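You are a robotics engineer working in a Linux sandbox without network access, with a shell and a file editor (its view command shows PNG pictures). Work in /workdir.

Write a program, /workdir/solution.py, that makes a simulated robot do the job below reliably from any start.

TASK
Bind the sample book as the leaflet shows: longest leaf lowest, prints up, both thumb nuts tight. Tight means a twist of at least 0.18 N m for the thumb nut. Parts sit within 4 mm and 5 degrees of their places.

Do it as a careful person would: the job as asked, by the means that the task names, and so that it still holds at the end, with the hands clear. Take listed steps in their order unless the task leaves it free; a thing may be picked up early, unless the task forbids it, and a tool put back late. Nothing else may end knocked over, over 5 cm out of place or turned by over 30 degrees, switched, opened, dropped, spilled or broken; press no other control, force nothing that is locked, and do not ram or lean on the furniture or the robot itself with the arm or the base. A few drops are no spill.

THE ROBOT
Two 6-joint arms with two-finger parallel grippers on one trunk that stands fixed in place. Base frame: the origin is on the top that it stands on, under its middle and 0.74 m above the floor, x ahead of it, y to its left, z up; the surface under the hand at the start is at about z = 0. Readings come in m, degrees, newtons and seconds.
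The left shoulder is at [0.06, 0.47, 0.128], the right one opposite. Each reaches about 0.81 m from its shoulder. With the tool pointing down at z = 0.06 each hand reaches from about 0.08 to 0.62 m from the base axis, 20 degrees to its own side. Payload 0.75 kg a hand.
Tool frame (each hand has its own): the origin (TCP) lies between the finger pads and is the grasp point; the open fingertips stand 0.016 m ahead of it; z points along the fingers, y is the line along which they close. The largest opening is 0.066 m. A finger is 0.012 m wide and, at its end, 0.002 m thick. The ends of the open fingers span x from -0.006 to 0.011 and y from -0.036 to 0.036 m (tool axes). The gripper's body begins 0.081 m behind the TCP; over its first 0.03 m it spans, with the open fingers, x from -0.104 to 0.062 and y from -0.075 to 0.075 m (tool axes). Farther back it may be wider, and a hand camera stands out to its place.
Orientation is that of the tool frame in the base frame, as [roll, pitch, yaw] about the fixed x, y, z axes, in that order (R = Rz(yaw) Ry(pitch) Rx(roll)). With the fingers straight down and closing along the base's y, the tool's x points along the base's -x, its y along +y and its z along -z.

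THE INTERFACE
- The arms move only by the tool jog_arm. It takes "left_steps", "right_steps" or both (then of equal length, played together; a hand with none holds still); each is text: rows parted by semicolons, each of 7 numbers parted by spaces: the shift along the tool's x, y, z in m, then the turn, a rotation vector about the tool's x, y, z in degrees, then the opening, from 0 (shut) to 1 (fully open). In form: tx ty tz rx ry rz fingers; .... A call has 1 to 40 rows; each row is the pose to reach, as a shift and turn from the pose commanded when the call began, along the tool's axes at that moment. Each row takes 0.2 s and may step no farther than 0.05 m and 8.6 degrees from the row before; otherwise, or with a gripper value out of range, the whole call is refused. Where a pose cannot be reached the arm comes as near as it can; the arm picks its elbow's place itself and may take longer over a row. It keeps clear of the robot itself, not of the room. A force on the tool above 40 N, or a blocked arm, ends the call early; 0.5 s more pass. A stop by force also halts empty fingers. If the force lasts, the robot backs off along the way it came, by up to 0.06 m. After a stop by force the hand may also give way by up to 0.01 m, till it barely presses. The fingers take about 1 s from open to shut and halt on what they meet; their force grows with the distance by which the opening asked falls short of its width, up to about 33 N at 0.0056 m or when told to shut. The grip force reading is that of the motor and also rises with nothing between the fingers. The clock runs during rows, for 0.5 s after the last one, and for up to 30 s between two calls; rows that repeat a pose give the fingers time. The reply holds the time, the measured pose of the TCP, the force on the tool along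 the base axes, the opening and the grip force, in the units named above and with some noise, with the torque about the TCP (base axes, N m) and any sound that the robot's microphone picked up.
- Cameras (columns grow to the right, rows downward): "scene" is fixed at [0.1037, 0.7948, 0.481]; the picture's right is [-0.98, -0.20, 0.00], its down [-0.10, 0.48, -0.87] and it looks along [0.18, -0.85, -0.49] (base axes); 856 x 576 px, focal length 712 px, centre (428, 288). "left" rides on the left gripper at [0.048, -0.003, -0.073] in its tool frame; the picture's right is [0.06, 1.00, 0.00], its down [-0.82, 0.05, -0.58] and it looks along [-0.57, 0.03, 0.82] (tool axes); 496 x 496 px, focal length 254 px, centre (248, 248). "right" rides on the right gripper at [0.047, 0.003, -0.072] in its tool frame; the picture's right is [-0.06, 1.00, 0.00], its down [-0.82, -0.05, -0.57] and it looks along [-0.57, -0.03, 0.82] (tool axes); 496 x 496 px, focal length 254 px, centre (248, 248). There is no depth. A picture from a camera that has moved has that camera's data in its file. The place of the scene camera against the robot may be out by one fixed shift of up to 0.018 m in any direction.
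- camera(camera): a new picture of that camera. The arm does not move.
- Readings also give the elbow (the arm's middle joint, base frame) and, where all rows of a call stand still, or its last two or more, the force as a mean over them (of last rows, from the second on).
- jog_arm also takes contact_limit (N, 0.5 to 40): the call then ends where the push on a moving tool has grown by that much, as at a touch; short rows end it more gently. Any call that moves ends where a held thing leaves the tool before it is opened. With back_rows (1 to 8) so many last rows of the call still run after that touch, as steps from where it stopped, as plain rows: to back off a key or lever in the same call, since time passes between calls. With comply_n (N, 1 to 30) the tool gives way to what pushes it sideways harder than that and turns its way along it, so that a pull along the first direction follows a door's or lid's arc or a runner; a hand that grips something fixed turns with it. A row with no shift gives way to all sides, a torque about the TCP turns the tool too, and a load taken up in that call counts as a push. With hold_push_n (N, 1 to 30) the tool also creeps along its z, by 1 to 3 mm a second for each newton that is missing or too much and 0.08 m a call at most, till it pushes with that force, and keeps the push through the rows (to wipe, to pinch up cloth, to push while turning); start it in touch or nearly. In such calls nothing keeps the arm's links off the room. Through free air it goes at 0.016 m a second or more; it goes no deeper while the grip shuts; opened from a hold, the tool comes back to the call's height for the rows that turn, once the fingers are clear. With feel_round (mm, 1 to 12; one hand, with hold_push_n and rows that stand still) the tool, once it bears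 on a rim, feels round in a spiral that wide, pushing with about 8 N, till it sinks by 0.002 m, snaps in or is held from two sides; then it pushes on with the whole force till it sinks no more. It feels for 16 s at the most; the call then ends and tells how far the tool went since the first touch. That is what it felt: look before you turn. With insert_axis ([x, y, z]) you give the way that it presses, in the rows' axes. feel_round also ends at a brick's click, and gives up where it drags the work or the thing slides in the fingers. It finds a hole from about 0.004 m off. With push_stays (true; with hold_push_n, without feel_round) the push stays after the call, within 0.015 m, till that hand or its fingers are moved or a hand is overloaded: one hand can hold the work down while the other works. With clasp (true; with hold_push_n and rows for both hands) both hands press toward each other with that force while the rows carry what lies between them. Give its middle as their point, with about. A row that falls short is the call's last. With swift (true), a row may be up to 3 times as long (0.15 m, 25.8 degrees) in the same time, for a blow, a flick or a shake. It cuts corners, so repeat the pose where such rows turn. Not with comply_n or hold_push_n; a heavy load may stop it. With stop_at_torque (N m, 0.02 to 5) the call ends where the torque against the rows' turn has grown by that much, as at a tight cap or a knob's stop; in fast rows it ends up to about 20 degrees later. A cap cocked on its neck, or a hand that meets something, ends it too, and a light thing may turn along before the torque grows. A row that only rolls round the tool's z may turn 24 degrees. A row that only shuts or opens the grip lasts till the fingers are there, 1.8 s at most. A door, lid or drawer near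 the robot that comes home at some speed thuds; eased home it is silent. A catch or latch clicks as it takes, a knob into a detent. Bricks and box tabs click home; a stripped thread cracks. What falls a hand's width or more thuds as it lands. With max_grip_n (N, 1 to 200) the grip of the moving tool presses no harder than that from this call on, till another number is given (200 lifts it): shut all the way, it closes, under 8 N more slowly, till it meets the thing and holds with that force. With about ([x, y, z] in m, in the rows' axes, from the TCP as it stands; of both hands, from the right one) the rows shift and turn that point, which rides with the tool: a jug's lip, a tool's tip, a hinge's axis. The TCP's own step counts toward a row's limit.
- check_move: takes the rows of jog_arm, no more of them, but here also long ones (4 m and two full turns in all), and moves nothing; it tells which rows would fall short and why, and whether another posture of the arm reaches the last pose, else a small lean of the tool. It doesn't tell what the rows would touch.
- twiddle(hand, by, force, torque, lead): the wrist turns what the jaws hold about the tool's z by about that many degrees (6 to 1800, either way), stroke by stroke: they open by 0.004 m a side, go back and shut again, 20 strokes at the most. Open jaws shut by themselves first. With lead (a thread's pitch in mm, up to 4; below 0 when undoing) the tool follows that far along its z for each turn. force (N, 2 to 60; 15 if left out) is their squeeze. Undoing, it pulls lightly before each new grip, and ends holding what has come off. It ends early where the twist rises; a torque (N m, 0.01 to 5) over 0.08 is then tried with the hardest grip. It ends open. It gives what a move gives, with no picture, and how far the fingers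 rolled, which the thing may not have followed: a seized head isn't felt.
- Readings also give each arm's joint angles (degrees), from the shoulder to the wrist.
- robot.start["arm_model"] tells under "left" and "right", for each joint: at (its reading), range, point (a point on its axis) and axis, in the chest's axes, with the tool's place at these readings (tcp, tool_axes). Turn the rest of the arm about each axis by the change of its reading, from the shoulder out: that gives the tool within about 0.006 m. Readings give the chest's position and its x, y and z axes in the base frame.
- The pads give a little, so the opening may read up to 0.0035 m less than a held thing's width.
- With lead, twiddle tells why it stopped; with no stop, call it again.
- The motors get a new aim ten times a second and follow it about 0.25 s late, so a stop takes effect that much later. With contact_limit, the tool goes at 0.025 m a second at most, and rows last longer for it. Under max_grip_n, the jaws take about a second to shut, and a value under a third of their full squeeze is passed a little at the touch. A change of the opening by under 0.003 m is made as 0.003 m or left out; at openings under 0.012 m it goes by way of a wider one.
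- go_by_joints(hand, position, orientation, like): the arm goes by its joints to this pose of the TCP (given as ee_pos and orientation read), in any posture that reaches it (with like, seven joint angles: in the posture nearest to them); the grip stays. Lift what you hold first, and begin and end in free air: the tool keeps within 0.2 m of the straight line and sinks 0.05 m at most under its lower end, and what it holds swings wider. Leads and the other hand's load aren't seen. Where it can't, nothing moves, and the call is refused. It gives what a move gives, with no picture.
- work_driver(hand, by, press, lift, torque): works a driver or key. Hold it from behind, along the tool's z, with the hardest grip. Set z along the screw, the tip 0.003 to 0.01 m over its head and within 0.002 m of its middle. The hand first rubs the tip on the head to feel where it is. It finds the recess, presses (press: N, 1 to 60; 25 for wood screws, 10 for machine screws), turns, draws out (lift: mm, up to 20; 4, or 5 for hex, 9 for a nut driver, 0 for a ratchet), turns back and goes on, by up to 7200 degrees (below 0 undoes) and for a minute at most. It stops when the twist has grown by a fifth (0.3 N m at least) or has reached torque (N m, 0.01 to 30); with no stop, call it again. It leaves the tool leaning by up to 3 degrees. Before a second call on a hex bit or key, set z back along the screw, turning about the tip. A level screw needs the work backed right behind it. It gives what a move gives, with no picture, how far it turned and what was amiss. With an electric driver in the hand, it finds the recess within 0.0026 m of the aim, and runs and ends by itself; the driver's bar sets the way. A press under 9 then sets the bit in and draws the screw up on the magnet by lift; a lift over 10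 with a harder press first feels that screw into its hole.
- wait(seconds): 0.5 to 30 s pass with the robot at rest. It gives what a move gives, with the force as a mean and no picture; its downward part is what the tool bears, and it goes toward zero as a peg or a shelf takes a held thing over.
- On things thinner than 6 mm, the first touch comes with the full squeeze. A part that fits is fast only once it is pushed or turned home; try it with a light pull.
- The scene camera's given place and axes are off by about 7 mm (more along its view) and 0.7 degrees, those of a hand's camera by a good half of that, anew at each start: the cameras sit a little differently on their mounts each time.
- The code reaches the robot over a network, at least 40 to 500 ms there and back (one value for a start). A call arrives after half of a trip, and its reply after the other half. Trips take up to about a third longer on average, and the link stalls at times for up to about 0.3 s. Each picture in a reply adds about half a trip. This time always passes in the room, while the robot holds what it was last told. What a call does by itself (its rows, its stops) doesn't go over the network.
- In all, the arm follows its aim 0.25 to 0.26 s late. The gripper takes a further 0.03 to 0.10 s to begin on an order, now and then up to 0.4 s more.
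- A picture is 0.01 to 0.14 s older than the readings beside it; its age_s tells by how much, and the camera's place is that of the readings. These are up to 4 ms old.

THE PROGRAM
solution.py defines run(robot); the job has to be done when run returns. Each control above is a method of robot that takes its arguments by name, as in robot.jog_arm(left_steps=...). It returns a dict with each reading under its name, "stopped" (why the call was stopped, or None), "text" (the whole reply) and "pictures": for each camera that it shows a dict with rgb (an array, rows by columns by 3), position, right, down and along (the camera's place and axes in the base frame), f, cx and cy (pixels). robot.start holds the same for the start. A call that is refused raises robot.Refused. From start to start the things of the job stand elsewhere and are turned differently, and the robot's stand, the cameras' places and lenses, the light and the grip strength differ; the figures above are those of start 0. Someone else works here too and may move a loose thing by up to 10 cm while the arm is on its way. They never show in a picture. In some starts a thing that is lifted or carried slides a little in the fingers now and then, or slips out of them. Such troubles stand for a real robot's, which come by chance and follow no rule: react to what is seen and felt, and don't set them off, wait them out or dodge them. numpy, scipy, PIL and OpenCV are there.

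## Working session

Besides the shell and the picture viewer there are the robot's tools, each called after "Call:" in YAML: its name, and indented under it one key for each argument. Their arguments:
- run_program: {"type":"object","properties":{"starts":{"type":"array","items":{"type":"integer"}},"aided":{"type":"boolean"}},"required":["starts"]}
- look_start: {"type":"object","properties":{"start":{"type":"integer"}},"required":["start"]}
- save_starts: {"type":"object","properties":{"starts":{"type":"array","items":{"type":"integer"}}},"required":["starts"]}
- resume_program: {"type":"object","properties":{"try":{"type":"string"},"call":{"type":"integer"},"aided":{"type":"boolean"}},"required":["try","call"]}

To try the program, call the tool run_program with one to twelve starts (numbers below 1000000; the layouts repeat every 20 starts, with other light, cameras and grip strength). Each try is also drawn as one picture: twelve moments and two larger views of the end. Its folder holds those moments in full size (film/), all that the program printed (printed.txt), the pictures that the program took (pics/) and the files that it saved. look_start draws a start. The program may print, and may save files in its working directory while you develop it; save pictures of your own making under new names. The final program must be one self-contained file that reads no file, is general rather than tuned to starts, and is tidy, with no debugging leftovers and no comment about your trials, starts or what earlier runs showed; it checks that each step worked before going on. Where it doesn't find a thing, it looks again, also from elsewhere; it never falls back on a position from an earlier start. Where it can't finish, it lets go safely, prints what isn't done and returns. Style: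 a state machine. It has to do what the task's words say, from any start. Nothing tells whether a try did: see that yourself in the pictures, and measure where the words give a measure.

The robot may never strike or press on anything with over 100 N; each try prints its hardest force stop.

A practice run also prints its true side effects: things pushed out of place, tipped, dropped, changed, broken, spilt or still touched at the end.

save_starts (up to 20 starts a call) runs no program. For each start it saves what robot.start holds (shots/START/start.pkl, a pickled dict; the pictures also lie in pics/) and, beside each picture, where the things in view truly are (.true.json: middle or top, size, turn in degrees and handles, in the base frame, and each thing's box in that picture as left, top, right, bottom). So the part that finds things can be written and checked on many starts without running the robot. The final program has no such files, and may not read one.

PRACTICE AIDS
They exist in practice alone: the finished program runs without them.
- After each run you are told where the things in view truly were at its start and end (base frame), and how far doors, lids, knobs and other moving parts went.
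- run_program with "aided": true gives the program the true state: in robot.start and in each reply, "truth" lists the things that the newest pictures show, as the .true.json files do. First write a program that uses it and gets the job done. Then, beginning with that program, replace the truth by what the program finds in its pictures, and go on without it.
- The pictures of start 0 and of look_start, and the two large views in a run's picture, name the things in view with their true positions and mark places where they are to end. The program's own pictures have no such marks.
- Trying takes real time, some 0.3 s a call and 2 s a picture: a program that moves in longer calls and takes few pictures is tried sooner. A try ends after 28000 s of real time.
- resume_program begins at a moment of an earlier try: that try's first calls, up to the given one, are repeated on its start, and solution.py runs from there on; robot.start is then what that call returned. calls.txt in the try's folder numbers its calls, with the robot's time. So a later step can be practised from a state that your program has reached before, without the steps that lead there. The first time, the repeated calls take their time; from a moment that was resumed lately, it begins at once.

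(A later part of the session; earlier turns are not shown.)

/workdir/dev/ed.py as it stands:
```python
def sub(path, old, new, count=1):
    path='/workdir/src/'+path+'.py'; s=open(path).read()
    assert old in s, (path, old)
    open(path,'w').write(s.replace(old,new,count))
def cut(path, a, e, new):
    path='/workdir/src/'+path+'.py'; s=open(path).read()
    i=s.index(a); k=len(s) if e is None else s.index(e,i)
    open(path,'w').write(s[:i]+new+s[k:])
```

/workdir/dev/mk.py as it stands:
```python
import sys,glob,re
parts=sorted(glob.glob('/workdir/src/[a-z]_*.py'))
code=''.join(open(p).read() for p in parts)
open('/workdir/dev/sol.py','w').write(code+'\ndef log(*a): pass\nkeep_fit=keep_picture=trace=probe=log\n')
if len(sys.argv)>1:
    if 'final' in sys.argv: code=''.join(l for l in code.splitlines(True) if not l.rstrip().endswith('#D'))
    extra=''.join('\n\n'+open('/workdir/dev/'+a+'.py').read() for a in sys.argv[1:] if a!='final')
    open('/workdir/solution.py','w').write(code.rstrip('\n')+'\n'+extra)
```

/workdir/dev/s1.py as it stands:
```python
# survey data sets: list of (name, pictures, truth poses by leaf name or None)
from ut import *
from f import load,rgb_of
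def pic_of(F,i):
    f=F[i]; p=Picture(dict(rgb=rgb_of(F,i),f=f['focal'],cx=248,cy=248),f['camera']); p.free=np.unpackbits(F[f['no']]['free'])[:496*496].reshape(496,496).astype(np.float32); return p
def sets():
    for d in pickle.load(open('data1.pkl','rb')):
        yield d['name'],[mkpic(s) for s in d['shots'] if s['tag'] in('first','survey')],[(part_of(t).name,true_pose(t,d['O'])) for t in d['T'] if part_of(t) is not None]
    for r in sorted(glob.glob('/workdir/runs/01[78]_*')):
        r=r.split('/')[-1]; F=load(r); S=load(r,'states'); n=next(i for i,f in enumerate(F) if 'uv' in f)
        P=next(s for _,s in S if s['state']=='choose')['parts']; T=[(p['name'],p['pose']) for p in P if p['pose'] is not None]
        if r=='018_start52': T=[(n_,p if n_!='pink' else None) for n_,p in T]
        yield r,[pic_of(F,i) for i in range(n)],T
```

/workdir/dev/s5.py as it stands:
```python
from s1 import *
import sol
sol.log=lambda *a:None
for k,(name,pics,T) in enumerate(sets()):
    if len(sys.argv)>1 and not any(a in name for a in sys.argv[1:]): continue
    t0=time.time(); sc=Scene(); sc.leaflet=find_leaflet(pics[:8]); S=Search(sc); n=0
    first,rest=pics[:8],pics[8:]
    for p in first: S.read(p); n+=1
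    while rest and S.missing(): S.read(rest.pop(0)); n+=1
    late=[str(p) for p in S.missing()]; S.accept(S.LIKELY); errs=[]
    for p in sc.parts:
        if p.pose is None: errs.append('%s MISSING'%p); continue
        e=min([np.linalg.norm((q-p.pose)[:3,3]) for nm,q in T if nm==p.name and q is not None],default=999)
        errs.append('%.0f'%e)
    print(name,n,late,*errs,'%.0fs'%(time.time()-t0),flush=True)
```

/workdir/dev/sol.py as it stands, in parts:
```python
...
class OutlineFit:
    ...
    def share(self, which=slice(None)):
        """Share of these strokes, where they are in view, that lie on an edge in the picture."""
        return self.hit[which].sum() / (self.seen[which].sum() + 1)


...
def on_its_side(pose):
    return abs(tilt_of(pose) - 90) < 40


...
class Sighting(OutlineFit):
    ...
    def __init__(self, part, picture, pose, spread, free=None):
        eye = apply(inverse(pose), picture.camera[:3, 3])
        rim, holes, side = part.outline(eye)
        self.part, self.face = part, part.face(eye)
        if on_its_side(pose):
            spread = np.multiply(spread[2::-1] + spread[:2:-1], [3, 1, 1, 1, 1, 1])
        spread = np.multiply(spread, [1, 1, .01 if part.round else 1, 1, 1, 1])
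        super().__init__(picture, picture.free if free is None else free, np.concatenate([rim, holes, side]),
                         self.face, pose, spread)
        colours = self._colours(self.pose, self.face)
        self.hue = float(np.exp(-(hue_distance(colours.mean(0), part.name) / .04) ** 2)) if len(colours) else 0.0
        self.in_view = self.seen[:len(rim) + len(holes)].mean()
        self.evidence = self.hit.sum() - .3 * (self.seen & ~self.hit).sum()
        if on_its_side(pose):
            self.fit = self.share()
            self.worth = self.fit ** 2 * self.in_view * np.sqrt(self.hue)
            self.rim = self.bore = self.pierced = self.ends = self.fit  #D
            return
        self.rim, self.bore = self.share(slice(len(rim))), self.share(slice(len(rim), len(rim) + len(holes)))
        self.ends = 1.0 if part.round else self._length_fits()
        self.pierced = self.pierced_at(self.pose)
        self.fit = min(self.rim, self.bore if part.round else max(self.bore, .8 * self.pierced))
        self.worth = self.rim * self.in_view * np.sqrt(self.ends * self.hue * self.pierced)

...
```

Call:
run_program:
  starts: [14,8]
  aided: true

```text
start 14: the program ran to its end; ended at 764 s after 238 calls; force stops 0; side effects: none; picture: runs/025_start14/film.png
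truly, at the start (base frame, m): blue wave leaf middle [0.38, 0.355, 0.016], turned -90.0 degrees; red fern leaf middle [0.21, -0.185, 0.016], turned -90.0 degrees; green grass leaf middle [0.21, 0.346, 0.016], turned 94.0 degrees; purple vine leaf middle [0.377, -0.202, 0.016], turned -92.0 degrees; yellow lozenge leaf middle [0.299, 0.323, 0.016], turned -89.0 degrees; grey scroll leaf middle [0.295, -0.295, 0.016], turned -90.0 degrees; pink blossom leaf middle [0.288, -0.15, 0.016], turned 91.0 degrees; cream title leaf middle [0.3, 0.452, 0.016], turned -88.0 degrees; binding bar middle [0.368, 0.098, 0.005], turned 29.0 degrees; spacer collar middle [0.147, -0.039, 0.012], turned 157.0 degrees; spacer collar middle [0.392, 0.011, 0.012], turned -175.0 degrees; thumb nut middle [0.15, 0.095, 0.007], turned 118.0 degrees; thumb nut middle [0.464, 0.163, 0.007], turned 110.0 degrees; sample book back middle [0.255, 0.08, 0.028], turned -90.0 degrees; sample book leaflet middle [0.6, 0.029, 0.133], turned -92.0 degrees
truly, at the end (base frame, m): blue wave leaf middle [0.38, 0.355, 0.016], turned -90.0 degrees; red fern leaf middle [0.21, -0.185, 0.016], turned -90.0 degrees; green grass leaf middle [0.21, 0.346, 0.016], turned 94.0 degrees; purple vine leaf middle [0.377, -0.202, 0.016], turned -92.0 degrees; yellow lozenge leaf middle [0.299, 0.323, 0.016], turned -89.0 degrees; grey scroll leaf middle [0.295, -0.295, 0.016], turned -90.0 degrees; pink blossom leaf middle [0.288, -0.15, 0.016], turned 91.0 degrees; cream title leaf middle [0.3, 0.452, 0.016], turned -88.0 degrees; binding bar middle [0.368, 0.098, 0.005], turned 29.0 degrees; spacer collar middle [0.147, -0.039, 0.012], turned 157.0 degrees; spacer collar middle [0.426, 0.082, 0.012], turned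 -87.0 degrees; thumb nut middle [0.4, 0.134, 0.007], turned -107.0 degrees; thumb nut middle [0.381, 0.001, 0.007], turned -97.0 degrees; sample book back middle [0.255, 0.08, 0.028], turned -90.0 degrees
While in reach: the nut is not where it was
The book is bound.

start 8: the program ran to its end; ended at 672 s after 227 calls; force stops 0; side effects: none; picture: runs/025_start8/film.png
truly, at the start (base frame, m): blue wave leaf middle [0.432, 0.334, 0.016], turned -87.0 degrees; red fern leaf middle [0.263, -0.238, 0.016], turned -89.0 degrees; green grass leaf middle [0.26, 0.29, 0.016], turned 90.0 degrees; purple vine leaf middle [0.43, -0.238, 0.016], turned -92.0 degrees; yellow lozenge leaf middle [0.345, 0.265, 0.016], turned -90.0 degrees; grey scroll leaf middle [0.342, -0.341, 0.016], turned -94.0 degrees; pink blossom leaf middle [0.339, -0.201, 0.016], turned 90.0 degrees; cream title leaf middle [0.344, 0.412, 0.016], turned -93.0 degrees; binding bar middle [0.418, -0.033, 0.005], turned -170.0 degrees; spacer collar middle [0.08, 0.095, 0.012], turned -95.0 degrees; spacer collar middle [0.516, -0.112, 0.012], turned 131.0 degrees; thumb nut middle [0.199, 0.08, 0.007], turned -84.0 degrees; thumb nut middle [0.401, 0.058, 0.007], turned -169.0 degrees; sample book back middle [0.305, 0.03, 0.028], turned -90.0 degrees; sample book leaflet middle [0.659, -0.065, 0.133], turned -92.0 degrees
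truly, at the end (base frame, m): blue wave leaf middle [0.432, 0.334, 0.016], turned -87.0 degrees; red fern leaf middle [0.263, -0.238, 0.016], turned -89.0 degrees; green grass leaf middle [0.26, 0.29, 0.016], turned 90.0 degrees; purple vine leaf middle [0.43, -0.238, 0.016], turned -92.0 degrees; yellow lozenge leaf middle [0.345, 0.265, 0.016], turned -90.0 degrees; grey scroll leaf middle [0.342, -0.341, 0.016], turned -94.0 degrees; pink blossom leaf middle [0.339, -0.201, 0.016], turned 90.0 degrees; cream title leaf middle [0.344, 0.412, 0.016], turned -93.0 degrees; binding bar middle [0.418, -0.033, 0.005], turned -170.0 degrees; spacer collar middle [0.45, 0.029, 0.012], turned 7.0 degrees; spacer collar middle [0.516, -0.112, 0.012], turned 131.0 degrees; thumb nut middle [0.478, 0.078, 0.007], turned -27.0 degrees; thumb nut middle [0.424, 0.084, 0.007], turned -18.0 degrees
While in reach: the nut is not where it was
The book is bound.
```

```bash
cd /workdir/dev; for r in 025_start14 025_start8; do echo == $r; grep "TOPPLE\|found\|PLAN\|UPRIGHT\|TROUBLE\|either" ../runs/$r/log.txt | sed -n '/TOPPLE nut/,$p' | sed 's/  */ /g; s/\(\.[0-9]\)[0-9]*/\1/g' | cut -c1-80; grep -B4 TROUBLE ../runs/$r/log.txt | cut -c1-110; done
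```

```text
== 025_start14
TOPPLE nut left [121.7 -93.3 17.2] 79.5
 found nut 0.6 [126.9 -91.4 14.1] yaw 74 tilt 90
TOPPLE nut right [148.0 60.8 21.6 ] 169.8
 either 22 75.5 0.6 tilt 90
 found nut 0.9 [149. 57.1 14.2] yaw -0 tilt 180
PLAN nut left yaw 8 tilt 139 [149. 57.1 14.2] 75 [149.1 79.6 17.9 ] 149
 either 28 84.6 0.9 tilt 180
 found nut 0.7 [146.1 75.8 14.1] yaw -68 tilt 91
PLAN nut left yaw -179 tilt 64 [146.1 75.8 14.1] -68 [146.2 53.1 8.2] -40
 either 32 88.3 0.9 tilt 90
 found nut 0.9 [145.9 54.7 0.5] yaw -0 tilt 1
UPRIGHT nut [145.9 54.7 0.5]
TOPPLE nut left [121.7 -93.3 17.3] 79.4
 found nut 0.6 [121.6 -90.0 14.7] yaw 86 tilt 89
TOPPLE nut right [123.0 -63.9 21.5] 168.5
 either 42 69.0 0.6 tilt 89
 found nut 0.9 [123.1 -66.6 13.9] yaw -0 tilt 180
PLAN nut left yaw -1 tilt 139 [123.1 -66.6 13.9] 75 [200.8 -54.7 18.1 ] -92
 either 49 -23.5 0.0 tilt 0
TROUBLE reach the nut is not where it was [47.5, 37.3]
 found nut 0.7 [ 112.7 -117.1 14.7] yaw -0 tilt 179
PLAN nut right yaw -65 tilt 141 [ 112.7 -117.1 14.7] -150 [175.8 -70.4 18.3] -6
 either 52 78.1 0.9 tilt 180
 found nut 0.8 [174.7 -72.3 14.1] yaw -110 tilt 90
PLAN nut left yaw 0 tilt 66 [174.7 -72.3 14.1] -110 [124.0 -76.5 8.2] -120
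 either 56 85.6 0.9 tilt 90
 found nut 0.9 [125.6 -78.5 0.1] yaw 0 tilt 0
UPRIGHT nut [125.6 -78.5 0.1]
== reach call 193 t 611
   fit 47 nut r0.08 b0.00 p0.02 v1.00 e1.00 h0.40 [-0.08 -0.05  0.   -0.31  4.94 -3.92]
   fit 48 nut r0.08 b0.00 p0.02 v1.00 e1.00 h0.40 [ 0.34 -0.49  0.    1.72  4.64 -5.29]
   either 49 -23.599999999999998 0.00 tilt 0
TROUBLE reach the nut is not where it was [47.5, 37.3]
== 025_start8
TOPPLE nut left [146.8 32.1 16.2] 71.3
 found nut 0.6 [141.4 25.6 0.2] yaw 0 tilt 1
TOPPLE nut left [121.7 31.6 16.9] 79.4
 either 21 81.7 0.8 tilt 0
 found nut 0.7 [122.1 33.6 14.3] yaw -95 tilt 91
PLAN nut left yaw -179 tilt 64 [122.1 33.6 14.3] -95 [121.2 53.1 8.2] -40
 either 25 83.1 0.8 tilt 90
 found nut 0.6 [119.9 55.3 0.6] yaw -0 tilt 1
UPRIGHT nut [119.9 55.3 0.6]
TOPPLE nut left [178.2 -68.3 16.9] 79.6
 found nut 0.8 [174.5 -67.2 14.3] yaw -85 tilt 90
TOPPLE nut right [176.9 -39.2 21.6] 170.3
 either 35 74.2 0.6 tilt 90
 found nut 0.7 [177.4 -44.7 14.0] yaw 0 tilt 179
PLAN nut left yaw -128 tilt 139 [177.4 -44.7 14.0] -45 [175.8 -54.5 17.7] -176
 either 40 69.0 0.8 tilt 180
TROUBLE reach the nut is not where it was [47.7, 37.1]
 found nut 0.4 [179.1 -45.4 14.7] yaw -0 tilt 180
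PLAN nut right yaw -9 tilt 139 [179.1 -45.4 14.7] -120 [175.8 -45.2 17.9] 30
 either 47 79.4 0.9 tilt 180
 found nut 0.4 [179.5 -48.3 13.8] yaw -96 tilt 90
PLAN nut left yaw 0 tilt 56 [179.5 -48.3 13.8] -96 [175.3 50.2 8.1] 40
 either 53 80.4 0.8 tilt 90
 found nut 0.9 [173.4 48.6 0.6] yaw 0 tilt 0
UPRIGHT nut [173.4 48.6 0.6]
   either 40 69.0 0.85 tilt 180
   miss [ -0.07  -0.14  -0.28   0.15  -1.9  -16.41]
   fit 41 nut r0.69 b0.00 p0.16 v1.00 e1.00 h0.63 [-0.02  0.01 -0.    0.5   0.26 -0.32]
   fit 42 nut r0.71 b0.00 p0.16 v1.00 e1.00 h0.63 [-0.08  0.05 -0.    0.53  0.29 -0.3 ]
TROUBLE reach the nut is not where it was [47.7, 37.199999999999996]
```

```bash
cd /workdir/dev; export OMP_NUM_THREADS=1 OPENBLAS_NUM_THREADS=1; python3 - <<'E'
from ed import *
sub('e_scene','''        if on_its_side(pose):
            self.fit = self.share()''','''        if on_its_side(pose) or not len(holes):
            self.fit = self.share()''')
E
python3 mk.py shim; python3 s5.py 017_ 018_; rm -rf src026; cp -r ../src src026
```

```text
Traceback (most recent call last):
  File "/workdir/dev/s5.py", line 4, in <module>
    for k,(name,pics,T) in enumerate(sets()):
                           ~~~~~~~~~^^^^^^^^
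  File "/workdir/dev/s1.py", line 7, in sets
    for d in pickle.load(open('data1.pkl','rb')):
                         ~~~~^^^^^^^^^^^^^^^^^^
FileNotFoundError: [Errno 2] No such file or directory: 'data1.pkl'
```

Call:
run_program:
  starts: [60,62,65,69,70,72]

```text
start 60: the program ran to its end; ended at 1394 s after 666 calls; force stops 0; side effects: none; picture: runs/026_start60/film.png
truly, at the start (base frame, m): blue wave leaf middle [0.376, 0.269, 0.016], turned -84.0 degrees; red fern leaf middle [0.211, -0.283, 0.016], turned -93.0 degrees; green grass leaf middle [0.22, 0.249, 0.016], turned 91.0 degrees; purple vine leaf middle [0.378, -0.266, 0.016], turned -89.0 degrees; yellow lozenge leaf middle [0.295, 0.215, 0.016], turned -90.0 degrees; grey scroll leaf middle [0.295, -0.395, 0.016], turned -90.0 degrees; pink blossom leaf middle [0.292, -0.253, 0.016], turned 93.0 degrees; cream title leaf middle [0.295, 0.361, 0.016], turned -90.0 degrees; binding bar middle [0.466, 0.114, 0.005], turned 170.0 degrees; spacer collar middle [0.354, -0.095, 0.012], turned 103.0 degrees; spacer collar middle [0.162, 0.059, 0.012], turned -29.0 degrees; thumb nut middle [0.483, -0.061, 0.007], turned 174.0 degrees; sample book back middle [0.255, -0.02, 0.028], turned -90.0 degrees; sample book leaflet middle [0.622, -0.043, 0.133], turned -90.0 degrees
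truly, at the end (base frame, m): blue wave leaf middle [0.255, -0.02, 0.015], turned -90.0 degrees; red fern leaf middle [0.255, -0.029, 0.018], turned -90.0 degrees; green grass leaf middle [0.254, -0.038, 0.021], turned -90.0 degrees; purple vine leaf middle [0.254, -0.048, 0.024], turned -90.0 degrees; yellow lozenge leaf middle [0.255, -0.057, 0.027], turned -91.0 degrees; grey scroll leaf middle [0.255, -0.066, 0.03], turned -91.0 degrees; pink blossom leaf middle [0.255, -0.075, 0.033], turned -91.0 degrees; cream title leaf middle [0.254, -0.084, 0.036], turned -91.0 degrees; binding bar middle [0.254, -0.112, 0.044], turned -92.0 degrees; spacer collar middle [0.297, -0.112, 0.026], turned -88.0 degrees; spacer collar middle [0.212, -0.111, 0.026], turned -37.0 degrees; thumb nut middle [0.211, -0.112, 0.056], turned 69.0 degrees; thumb nut middle [0.297, -0.113, 0.056], turned -138.0 degrees
While in grip: the nut is not in the fingers as it should be
While in grip: the right arm was stopped (stopped in row 4 (right hand): the held thing left the tool; the commanded pose is now the measured one)
The book is bound.

start 62: the program ran to its end; ended at 1258 s after 653 calls; force stops 0; side effects: none; picture: runs/026_start62/film.png
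truly, at the start (base frame, m): blue wave leaf middle [0.374, 0.221, 0.016], turned -86.0 degrees; red fern leaf middle [0.21, -0.335, 0.016], turned -90.0 degrees; green grass leaf middle [0.22, 0.225, 0.016], turned 90.0 degrees; purple vine leaf middle [0.375, -0.354, 0.016], turned -96.0 degrees; yellow lozenge leaf middle [0.295, 0.165, 0.016], turned -90.0 degrees; grey scroll leaf middle [0.291, -0.429, 0.016], turned -91.0 degrees; pink blossom leaf middle [0.292, -0.29, 0.016], turned 91.0 degrees; cream title leaf middle [0.29, 0.312, 0.016], turned -89.0 degrees; binding bar middle [0.142, -0.109, 0.005], turned 154.0 degrees; spacer collar middle [0.393, -0.129, 0.012], turned 109.0 degrees; spacer collar middle [0.471, -0.173, 0.012], turned 151.0 degrees; thumb nut middle [0.035, 0.097, 0.007], turned 109.0 degrees; sample book back middle [0.255, -0.07, 0.028], turned -90.0 degrees; sample book leaflet middle [0.614, -0.046, 0.133], turned -92.0 degrees
truly, at the end (base frame, m): blue wave leaf middle [0.256, -0.071, 0.015], turned -91.0 degrees; red fern leaf middle [0.257, -0.08, 0.018], turned -91.0 degrees; green grass leaf middle [0.255, -0.089, 0.021], turned -90.0 degrees; purple vine leaf middle [0.256, -0.098, 0.024], turned -91.0 degrees; yellow lozenge leaf middle [0.256, -0.107, 0.027], turned -91.0 degrees; grey scroll leaf middle [0.256, -0.116, 0.03], turned -91.0 degrees; pink blossom leaf middle [0.256, -0.124, 0.033], turned -92.0 degrees; cream title leaf middle [0.257, -0.134, 0.036], turned -93.0 degrees; binding bar middle [0.254, -0.163, 0.044], turned 89.0 degrees; spacer collar middle [0.211, -0.162, 0.026], turned 61.0 degrees; spacer collar middle [0.297, -0.163, 0.026], turned -114.0 degrees; thumb nut middle [0.298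, -0.163, 0.056], turned -52.0 degrees; thumb nut middle [0.212, -0.162, 0.056], turned -22.0 degrees; sample book back middle [0.255, -0.071, 0.028], turned -90.0 degrees
While in aim: the right arm was stopped (stopped in row 7 (right hand): the held thing left the tool; the commanded pose is now the measured one)
The book is bound.

start 65: the program ran to its end; ended at 1242 s after 653 calls; force stops 0; side effects: none; picture: runs/026_start65/film.png
truly, at the start (base frame, m): blue wave leaf middle [0.325, 0.266, 0.016], turned -92.0 degrees; red fern leaf middle [0.16, -0.285, 0.016], turned -90.0 degrees; green grass leaf middle [0.171, 0.269, 0.016], turned 91.0 degrees; purple vine leaf middle [0.332, -0.309, 0.016], turned -94.0 degrees; yellow lozenge leaf middle [0.245, 0.215, 0.016], turned -90.0 degrees; grey scroll leaf middle [0.246, -0.387, 0.016], turned -91.0 degrees; pink blossom leaf middle [0.245, -0.248, 0.016], turned 90.0 degrees; cream title leaf middle [0.245, 0.361, 0.016], turned -90.0 degrees; binding bar middle [0.346, -0.08, 0.005], turned 54.0 degrees; spacer collar middle [0.339, -0.164, 0.012], turned -87.0 degrees; spacer collar middle [0.091, -0.009, 0.012], turned -2.0 degrees; thumb nut middle [0.307, 0.057, 0.007], turned 162.0 degrees; thumb nut middle [0.366, -0.497, 0.007], turned 149.0 degrees; sample book back middle [0.205, -0.02, 0.028], turned -90.0 degrees; sample book leaflet middle [0.545, 0.061, 0.133], turned -92.0 degrees
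truly, at the end (base frame, m): blue wave leaf middle [0.205, -0.021, 0.015], turned -90.0 degrees; red fern leaf middle [0.204, -0.03, 0.018], turned -90.0 degrees; green grass leaf middle [0.205, -0.038, 0.021], turned -91.0 degrees; purple vine leaf middle [0.204, -0.047, 0.024], turned -90.0 degrees; yellow lozenge leaf middle [0.204, -0.056, 0.027], turned -90.0 degrees; grey scroll leaf middle [0.204, -0.065, 0.03], turned -90.0 degrees; pink blossom leaf middle [0.205, -0.074, 0.033], turned -92.0 degrees; cream title leaf middle [0.205, -0.083, 0.036], turned -91.0 degrees; binding bar middle [0.203, -0.112, 0.044], turned -91.0 degrees; spacer collar middle [0.16, -0.111, 0.026], turned -160.0 degrees; spacer collar middle [0.246, -0.112, 0.026], turned -3.0 degrees; thumb nut middle [0.247, -0.112, 0.056], turned -142.0 degrees; thumb nut middle [0.161, -0.112, 0.056], turned -143.0 degrees
While in aim: the left arm was stopped (stopped in row 10 (left hand): the held thing left the tool; the commanded pose is now the measured one)
While in reach: the green leaf is not where it was
While in reach: the nut is not where it was
The book is bound.

start 69: the program ran to its end; ended at 1353 s after 659 calls; force stops 0; side effects: none; picture: runs/026_start69/film.png
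truly, at the start (base frame, m): blue wave leaf middle [0.319, 0.252, 0.016], turned -90.0 degrees; red fern leaf middle [0.16, -0.285, 0.016], turned -90.0 degrees; green grass leaf middle [0.158, 0.231, 0.016], turned 93.0 degrees; purple vine leaf middle [0.331, -0.274, 0.016], turned -94.0 degrees; yellow lozenge leaf middle [0.245, 0.215, 0.016], turned -90.0 degrees; grey scroll leaf middle [0.245, -0.395, 0.016], turned -90.0 degrees; pink blossom leaf middle [0.243, -0.24, 0.016], turned 92.0 degrees; cream title leaf middle [0.245, 0.361, 0.016], turned -90.0 degrees; binding bar middle [0.408, 0.033, 0.005], turned 176.0 degrees; spacer collar middle [0.108, -0.08, 0.012], turned -38.0 degrees; spacer collar middle [0.035, 0.1, 0.012], turned 158.0 degrees; thumb nut middle [0.092, 0.054, 0.007], turned -111.0 degrees; sample book back middle [0.205, -0.02, 0.028], turned -90.0 degrees; sample book leaflet middle [0.549, 0.039, 0.133], turned -94.0 degrees
truly, at the end (base frame, m): blue wave leaf middle [0.206, -0.021, 0.015], turned -90.0 degrees; red fern leaf middle [0.205, -0.03, 0.018], turned -90.0 degrees; green grass leaf middle [0.205, -0.039, 0.021], turned -90.0 degrees; purple vine leaf middle [0.203, -0.048, 0.024], turned -90.0 degrees; yellow lozenge leaf middle [0.203, -0.057, 0.027], turned -90.0 degrees; grey scroll leaf middle [0.203, -0.065, 0.03], turned -89.0 degrees; pink blossom leaf middle [0.203, -0.074, 0.033], turned -89.0 degrees; cream title leaf middle [0.204, -0.083, 0.036], turned -90.0 degrees; binding bar middle [0.203, -0.113, 0.044], turned 89.0 degrees; spacer collar middle [0.246, -0.113, 0.026], turned 112.0 degrees; spacer collar middle [0.161, -0.112, 0.026], turned 49.0 degrees; thumb nut middle [0.247, -0.113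, 0.056], turned 158.0 degrees; thumb nut middle [0.161, -0.112, 0.056], turned 159.0 degrees
While in slide_on: the red leaf is not in the fingers as it should be
The book is bound.

start 70: the program ran to its end; ended at 1277 s after 605 calls; force stops 0; side effects: none; picture: runs/026_start70/film.png
truly, at the start (base frame, m): blue wave leaf middle [0.317, 0.309, 0.016], turned -92.0 degrees; red fern leaf middle [0.16, -0.235, 0.016], turned -90.0 degrees; green grass leaf middle [0.168, 0.286, 0.016], turned 91.0 degrees; purple vine leaf middle [0.321, -0.239, 0.016], turned -86.0 degrees; yellow lozenge leaf middle [0.245, 0.265, 0.016], turned -90.0 degrees; grey scroll leaf middle [0.245, -0.345, 0.016], turned -90.0 degrees; pink blossom leaf middle [0.24, -0.186, 0.016], turned 89.0 degrees; cream title leaf middle [0.245, 0.411, 0.016], turned -90.0 degrees; binding bar middle [0.373, -0.057, 0.005], turned 161.0 degrees; spacer collar middle [0.401, 0.113, 0.012], turned -159.0 degrees; spacer collar middle [0.4, 0.167, 0.012], turned 155.0 degrees; thumb nut middle [0.325, 0.134, 0.007], turned -59.0 degrees; thumb nut middle [0.321, 0.034, 0.007], turned -73.0 degrees; sample book leaflet middle [0.547, -0.002, 0.133], turned -90.0 degrees; sample book back middle [0.205, 0.03, 0.028], turned -90.0 degrees
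truly, at the end (base frame, m): blue wave leaf middle [0.206, 0.031, 0.015], turned -90.0 degrees; red fern leaf middle [0.205, 0.021, 0.018], turned -91.0 degrees; green grass leaf middle [0.206, 0.012, 0.021], turned -91.0 degrees; purple vine leaf middle [0.204, 0.004, 0.024], turned -89.0 degrees; yellow lozenge leaf middle [0.203, -0.005, 0.027], turned -89.0 degrees; grey scroll leaf middle [0.204, -0.015, 0.03], turned -90.0 degrees; pink blossom leaf middle [0.204, -0.024, 0.033], turned -90.0 degrees; cream title leaf middle [0.204, -0.033, 0.036], turned -90.0 degrees; binding bar middle [0.205, -0.061, 0.044], turned 90.0 degrees; spacer collar middle [0.246, -0.061, 0.026], turned 111.0 degrees; spacer collar middle [0.162, -0.061, 0.026], turned -114.0 degrees; thumb nut middle [0.247, -0.062, 0.056], turned -25.0 degrees; thumb nut middle [0.161, -0.061, 0.056], turned 44.0 degrees
The book is bound.

start 72: the program ran to its end; ended at 1115 s after 554 calls; force stops 0; side effects: none; picture: runs/026_start72/film.png
truly, at the start (base frame, m): blue wave leaf middle [0.429, 0.367, 0.016], turned -93.0 degrees; red fern leaf middle [0.26, -0.185, 0.016], turned -90.0 degrees; green grass leaf middle [0.264, 0.336, 0.016], turned 88.0 degrees; purple vine leaf middle [0.428, -0.179, 0.016], turned -95.0 degrees; yellow lozenge leaf middle [0.349, 0.314, 0.016], turned -90.0 degrees; grey scroll leaf middle [0.341, -0.306, 0.016], turned -88.0 degrees; pink blossom leaf middle [0.346, -0.167, 0.016], turned 89.0 degrees; cream title leaf middle [0.349, 0.445, 0.016], turned -86.0 degrees; binding bar middle [0.502, -0.073, 0.005], turned 31.0 degrees; spacer collar middle [0.444, 0.027, 0.012], turned -30.0 degrees; spacer collar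 middle [0.415, 0.094, 0.012], turned 141.0 degrees; thumb nut middle [0.427, 0.173, 0.007], turned 167.0 degrees; thumb nut middle [0.187, 0.055, 0.007], turned -56.0 degrees; sample book back middle [0.305, 0.08, 0.028], turned -90.0 degrees; sample book leaflet middle [0.66, 0.113, 0.133], turned -89.0 degrees
truly, at the end (base frame, m): blue wave leaf middle [0.306, 0.08, 0.015], turned -91.0 degrees; red fern leaf middle [0.306, 0.071, 0.018], turned -91.0 degrees; green grass leaf middle [0.306, 0.062, 0.021], turned -91.0 degrees; purple vine leaf middle [0.306, 0.053, 0.024], turned -92.0 degrees; yellow lozenge leaf middle [0.306, 0.044, 0.027], turned -92.0 degrees; grey scroll leaf middle [0.306, 0.035, 0.03], turned -92.0 degrees; pink blossom leaf middle [0.306, 0.026, 0.033], turned -92.0 degrees; cream title leaf middle [0.305, 0.017, 0.036], turned -91.0 degrees; binding bar middle [0.303, -0.011, 0.044], turned 89.0 degrees; spacer collar middle [0.347, -0.012, 0.026], turned -69.0 degrees; spacer collar middle [0.261, -0.011, 0.026], turned -172.0 degrees; thumb nut middle [0.261, -0.011, 0.056], turned -174.0 degrees; thumb nut middle [0.347, -0.012, 0.056], turned 71.0 degrees; sample book back middle [0.305, 0.08, 0.028], turned -91.0 degrees
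The book is bound.
```

```bash
cd /workdir/runs; for r in 026_start60 026_start65 026_start69; do echo == $r; grep -v "^   print\|^== \|picture" $r/log.txt | grep -B4 -A3 TROUBLE | sed 's/  */ /g' | cut -c1-105; done; grep -h "tightened" 026_*/log.txt | cut -c1-50 | tr -s ' ' | paste - - -
```

```text
== 026_start60
 fit 144 nut r0.69 b0.52 p1.00 v0.72 e1.00 h0.08 [ 0.96 20.02 0.05 -2.43 0.23 -0.24]
 fit 145 nut r0.57 b0.48 p1.00 v0.73 e1.00 h0.08 [-1.12 4.33 0.02 -1.26 -0.27 -1.87]
 fit 146 nut r0.45 b0.52 p0.27 v0.72 e1.00 h0.24 [ 0.93 11.37 0.01 -1.67 0.84 0.46]
 fit 147 nut r0.77 b0.29 p1.00 v0.73 e1.00 h0.09 [ 0.03 -7.17 -0.06 0.42 0.03 0.13]
TROUBLE grip the nut is not in the fingers as it should be [34.1, 26.8]
 fit 148 nut r0.72 b0.57 p1.00 v0.72 e1.00 h0.07 [ 0.33 0.89 0. 0.5 0.11 -0.04]
 fit 149 nut r0.69 b0.57 p1.00 v0.72 e1.00 h0.07 [ 1.14 1.07 -0. 0.48 0.27 -0.01]
 fit 150 nut r0.69 b0.62 p1.00 v0.72 e1.00 h0.07 [ 0.74 10.71 0.01 -1.04 0.17 -0.29]
--
 fit 187 nut r0.90 b0.95 p1.00 v1.00 e1.00 h1.00 [-0.09 0.01 0. 0.06 -0.21 0.14]
 miss [ 0.14 -0.06 -0.12 -1.44 1. 0.46]
 grip width 27.4 [-0.06 -0.04 -0.1 0.49 0.27 -0.66]
 STOPPED call 554 stopped in row 4 (right hand): the held thing left the tool; the commanded pose is now 
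TROUBLE grip the right arm was stopped (stopped in row 4 (right hand): the held thing left the tool; the 
 found nut 0.79 [127.42 -4.93 -0.1 ] yaw -0 tilt 0
PLAN nut right yaw 0 tilt 0 [127.42 -4.93 -0.1 ] -120 [-43. -92. 49.] -75
 fit 190 nut r0.94 b0.95 p1.00 v1.00 e1.00 h1.00 [-0.08 0.2 0. 0.78 -0.06 -0.22]
== 026_start65
 miss [-0.16 0.01 0.22 0.52 0.64 -0.35]
 grip width 53.2 [-0.2 -0.1 -0.16 0.15 1.37 -0.86]
 fit 31 green leaf r0.89 b0.93 p1.00 v0.87 e0.50 h0.86 [ 0.16 0.24 0.32 -0.88 0.23 1.14]
 STOPPED call 111 stopped in row 10 (left hand): the held thing left the tool; the commanded pose is now 
TROUBLE aim the left arm was stopped (stopped in row 10 (left hand): the held thing left the tool; the co
 found green leaf 0.76 [-43.09 290.26 16.81] yaw 122 tilt 2
PLAN green leaf left yaw 0 tilt 14 [-43.09 290.26 16.81] 122 [ 0. -92. 20.] -90
 fit 35 green leaf r0.86 b0.00 p0.00 v0.65 e0.50 h0.86 [-0.17 -0.38 0.06 1.43 0.75 -0.57]
 fit 36 green leaf r0.85 b0.00 p0.00 v0.65 e0.50 h0.86 [-0.98 -0.52 0.08 1.3 0.81 -0.37]
TROUBLE reach the green leaf is not where it was [65.5, 62.0]
 found green leaf 0.48 [-44.7 291.72 18.83] yaw 122 tilt 1
PLAN green leaf left yaw 0 tilt 0 [-44.7 291.72 18.83] 122 [ 0. -92. 20.] -90
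 fit 40 green leaf r0.85 b0.93 p1.00 v1.00 e1.00 h0.81 [-0.05 1.39 0.12 -1.05 -0.06 -2.54]
--
 nut [0.1 0.07 0.7 ] hand [ 0.21 0.02 0.03 1.49 -0.37 -2.92]
PLAN nut right yaw 0 tilt 0 [ 158.82 -475.88 -0.24] -180 [-43. -92. 49.] -105
 fit 152 nut r0.02 b0.10 p0.03 v1.00 e1.00 h0.60 [ 0.01 0.04 -0. 9.47 -3.22 -4.23]
 fit 153 nut r0.05 b0.05 p0.03 v0.87 e1.00 h0.58 [ 0.25 -0.26 0. -7.95 -24.06 2.36]
TROUBLE reach the nut is not where it was [38.0, 48.0]
 found nut 0.81 [ 105.91 -469.11 -0.68] yaw 0 tilt 1
PLAN nut right yaw 0 tilt 0 [ 105.91 -469.11 -0.68] -180 [-43. -92. 49.] 180
 fit 155 nut r0.98 b0.95 p1.00 v1.00 e1.00 h0.97 [-0.05 0.25 -0. -0.93 -0.62 -0.38]
== 026_start69
 fit 51 red leaf r0.93 b0.38 p0.54 v0.92 e1.00 h1.00 [ 0.08 19.64 -0.44 -2.89 -0.33 -15.71]
 fit 52 red leaf r0.63 b0.34 p0.42 v0.94 e0.42 h1.00 [ -3.74 -14.23 -2.08 4.8 -2.8 7.65]
 fit 53 red leaf r0.58 b0.21 p0.19 v0.81 e0.50 h0.87 [ 3.68 -1.55 -9.82 4.01 -6.15 -12.77]
 fit 54 red leaf r0.57 b0.24 p0.33 v0.55 e0.30 h0.97 [ 0.21 -2.59 -9.26 2.94 -5.73 10.33]
TROUBLE slide_on the red leaf is not in the fingers as it should be [62.1, 53.0]
 fit 55 red leaf r0.86 b0.62 p1.00 v0.92 e1.00 h1.00 [-0.35 -0.36 -0. -0.05 0.06 0.19]
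 at [-0.29 -0.2 0.1 -0.82 1.02 55.54] z 72.5 w 53.0
 fit 56 red leaf r0.89 b0.66 p1.00 v0.92 e1.00 h1.00 [ 0.18 0.2 -0.03 0.07 -0.05 -0.15]
 tightened to 71.9 borne 0.00 w 25.0 False [2.7 	 tightened to 71.9 borne 0.00 w 25.1 False [ 2.7	 tightened to 72.0 borne 0.00 w 24.9 False [ 1.4
 tightened to 71.9 borne 0.00 w 24.9 False [ 1.6	 tightened to 37.5 borne 0.32 w 25.1 True [ 1.18	 tightened to -23.3 borne 0.36 w 25.0 True [-0.0
 tightened to -7.0 borne 0.40 w 25.0 True [0.14 	 tightened to -27.3 borne 0.44 w 25.0 True [-0.1	 tightened to 3.1 borne 0.30 w 25.0 True [ 0.94 
 tightened to 146.6 borne 0.00 w 22.2 False [ 4	 tightened to 145.3 borne 0.00 w 24.0 False [-2.	 tightened to 143.9 borne 0.00 w 10.7 False [-4.
 tightened to 61.9 borne 0.39 w 25.0 True [ 0.84	 tightened to 67.0 borne 0.33 w 25.0 True [ 0.55	 tightened to 64.0 borne 0.00 w 26.7 False [1.61
 tightened to 63.4 borne 0.00 w 26.7 False [ 0.4	 tightened to 63.8 borne 0.00 w 26.7 False [ 0.9	 tightened to 62.9 borne 0.00 w 26.7 False [0.87
 tightened to 1.5 borne 0.27 w 26.7 True [ 0.22 	 tightened to 66.3 borne 0.33 w 25.0 True [-4.52	 tightened to 13.5 borne 0.43 w 25.0 True [ 0.39
 tightened to -54.8 borne 0.30 w 26.0 True [ 1.6	 tightened to 94.1 borne 0.00 w 21.5 False [9.54	 tightened to 9.2 borne 0.39 w 26.7 True [ 0.59 
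```

View /workdir/runs/026_start62/film.png

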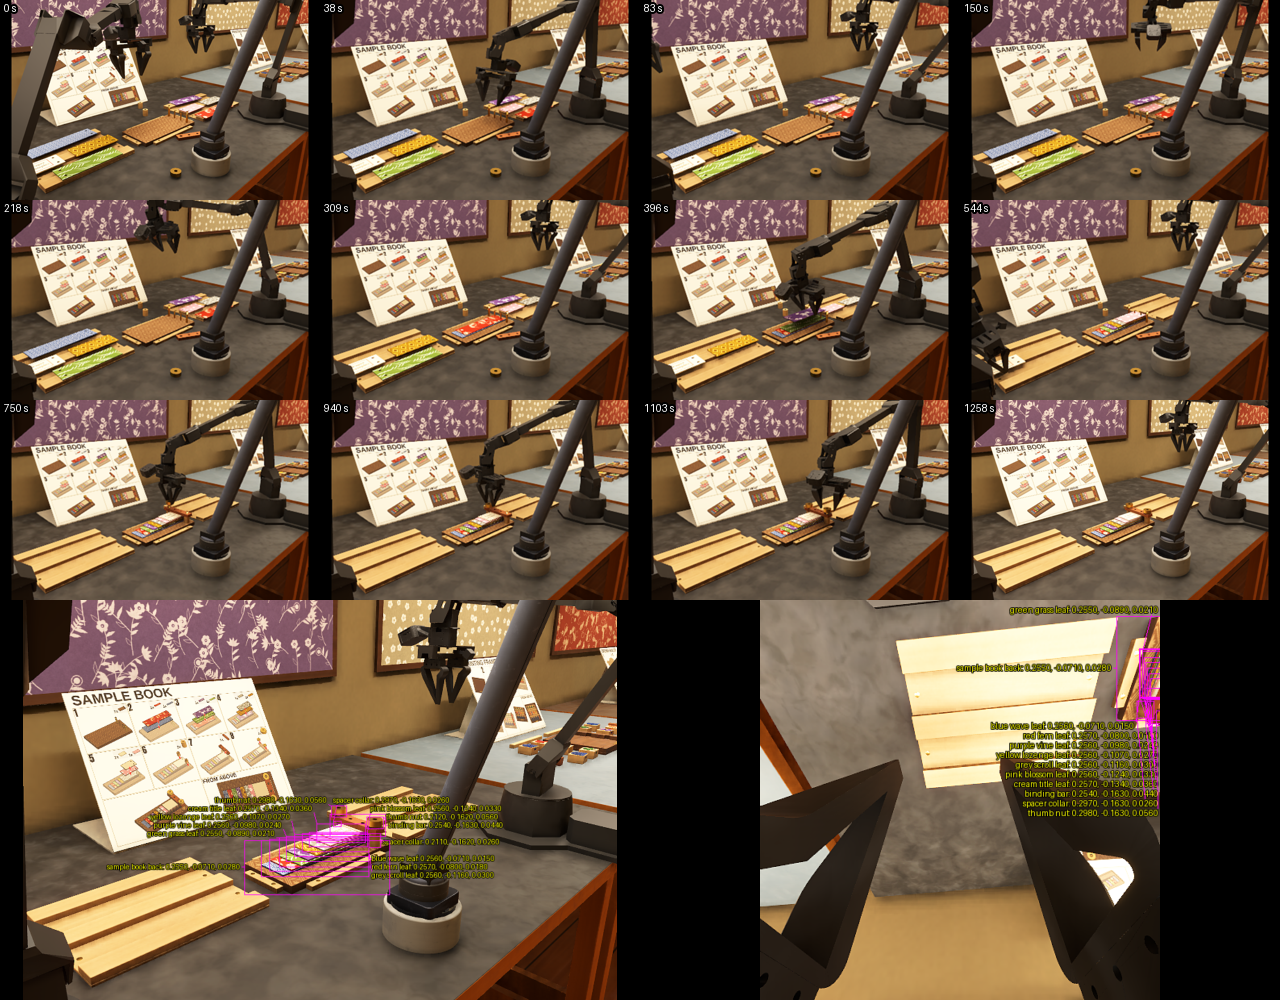

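```bash
cd /workdir; ls; wc -l src/*.py; cat dev/mk.py; ls runs | tail -20
```

```text
dev
pics
runs
shots
solution.py
src
start0
tab.py
   86 src/a_head.py
  319 src/b_arm.py
  208 src/c_vision.py
  124 src/d_outline.py
  281 src/e_scene.py
  189 src/f_find.py
  185 src/g_plan.py
   64 src/h_look.py
  396 src/i_job.py
 1852 total
import sys,glob,re
parts=sorted(glob.glob('/workdir/src/[a-z]_*.py'))
code=''.join(open(p).read() for p in parts)
open('/workdir/dev/sol.py','w').write(code+'\ndef log(*a): pass\nkeep_fit=keep_picture=trace=probe=log\n')
if len(sys.argv)>1:
    if 'final' in sys.argv: code=''.join(l for l in code.splitlines(True) if not l.rstrip().endswith('#D'))
    extra=''.join('\n\n'+open('/workdir/dev/'+a+'.py').read() for a in sys.argv[1:] if a!='final')
    open('/workdir/solution.py','w').write(code.rstrip('\n')+'\n'+extra)
018_start52
018_start53
018_start58
019_start46
019_start58
020_start46
020_start58
021_start58
022_start58
023_start58
024_start10
024_start15
025_start14
025_start8
026_start60
026_start62
026_start65
026_start69
026_start70
026_start72
```

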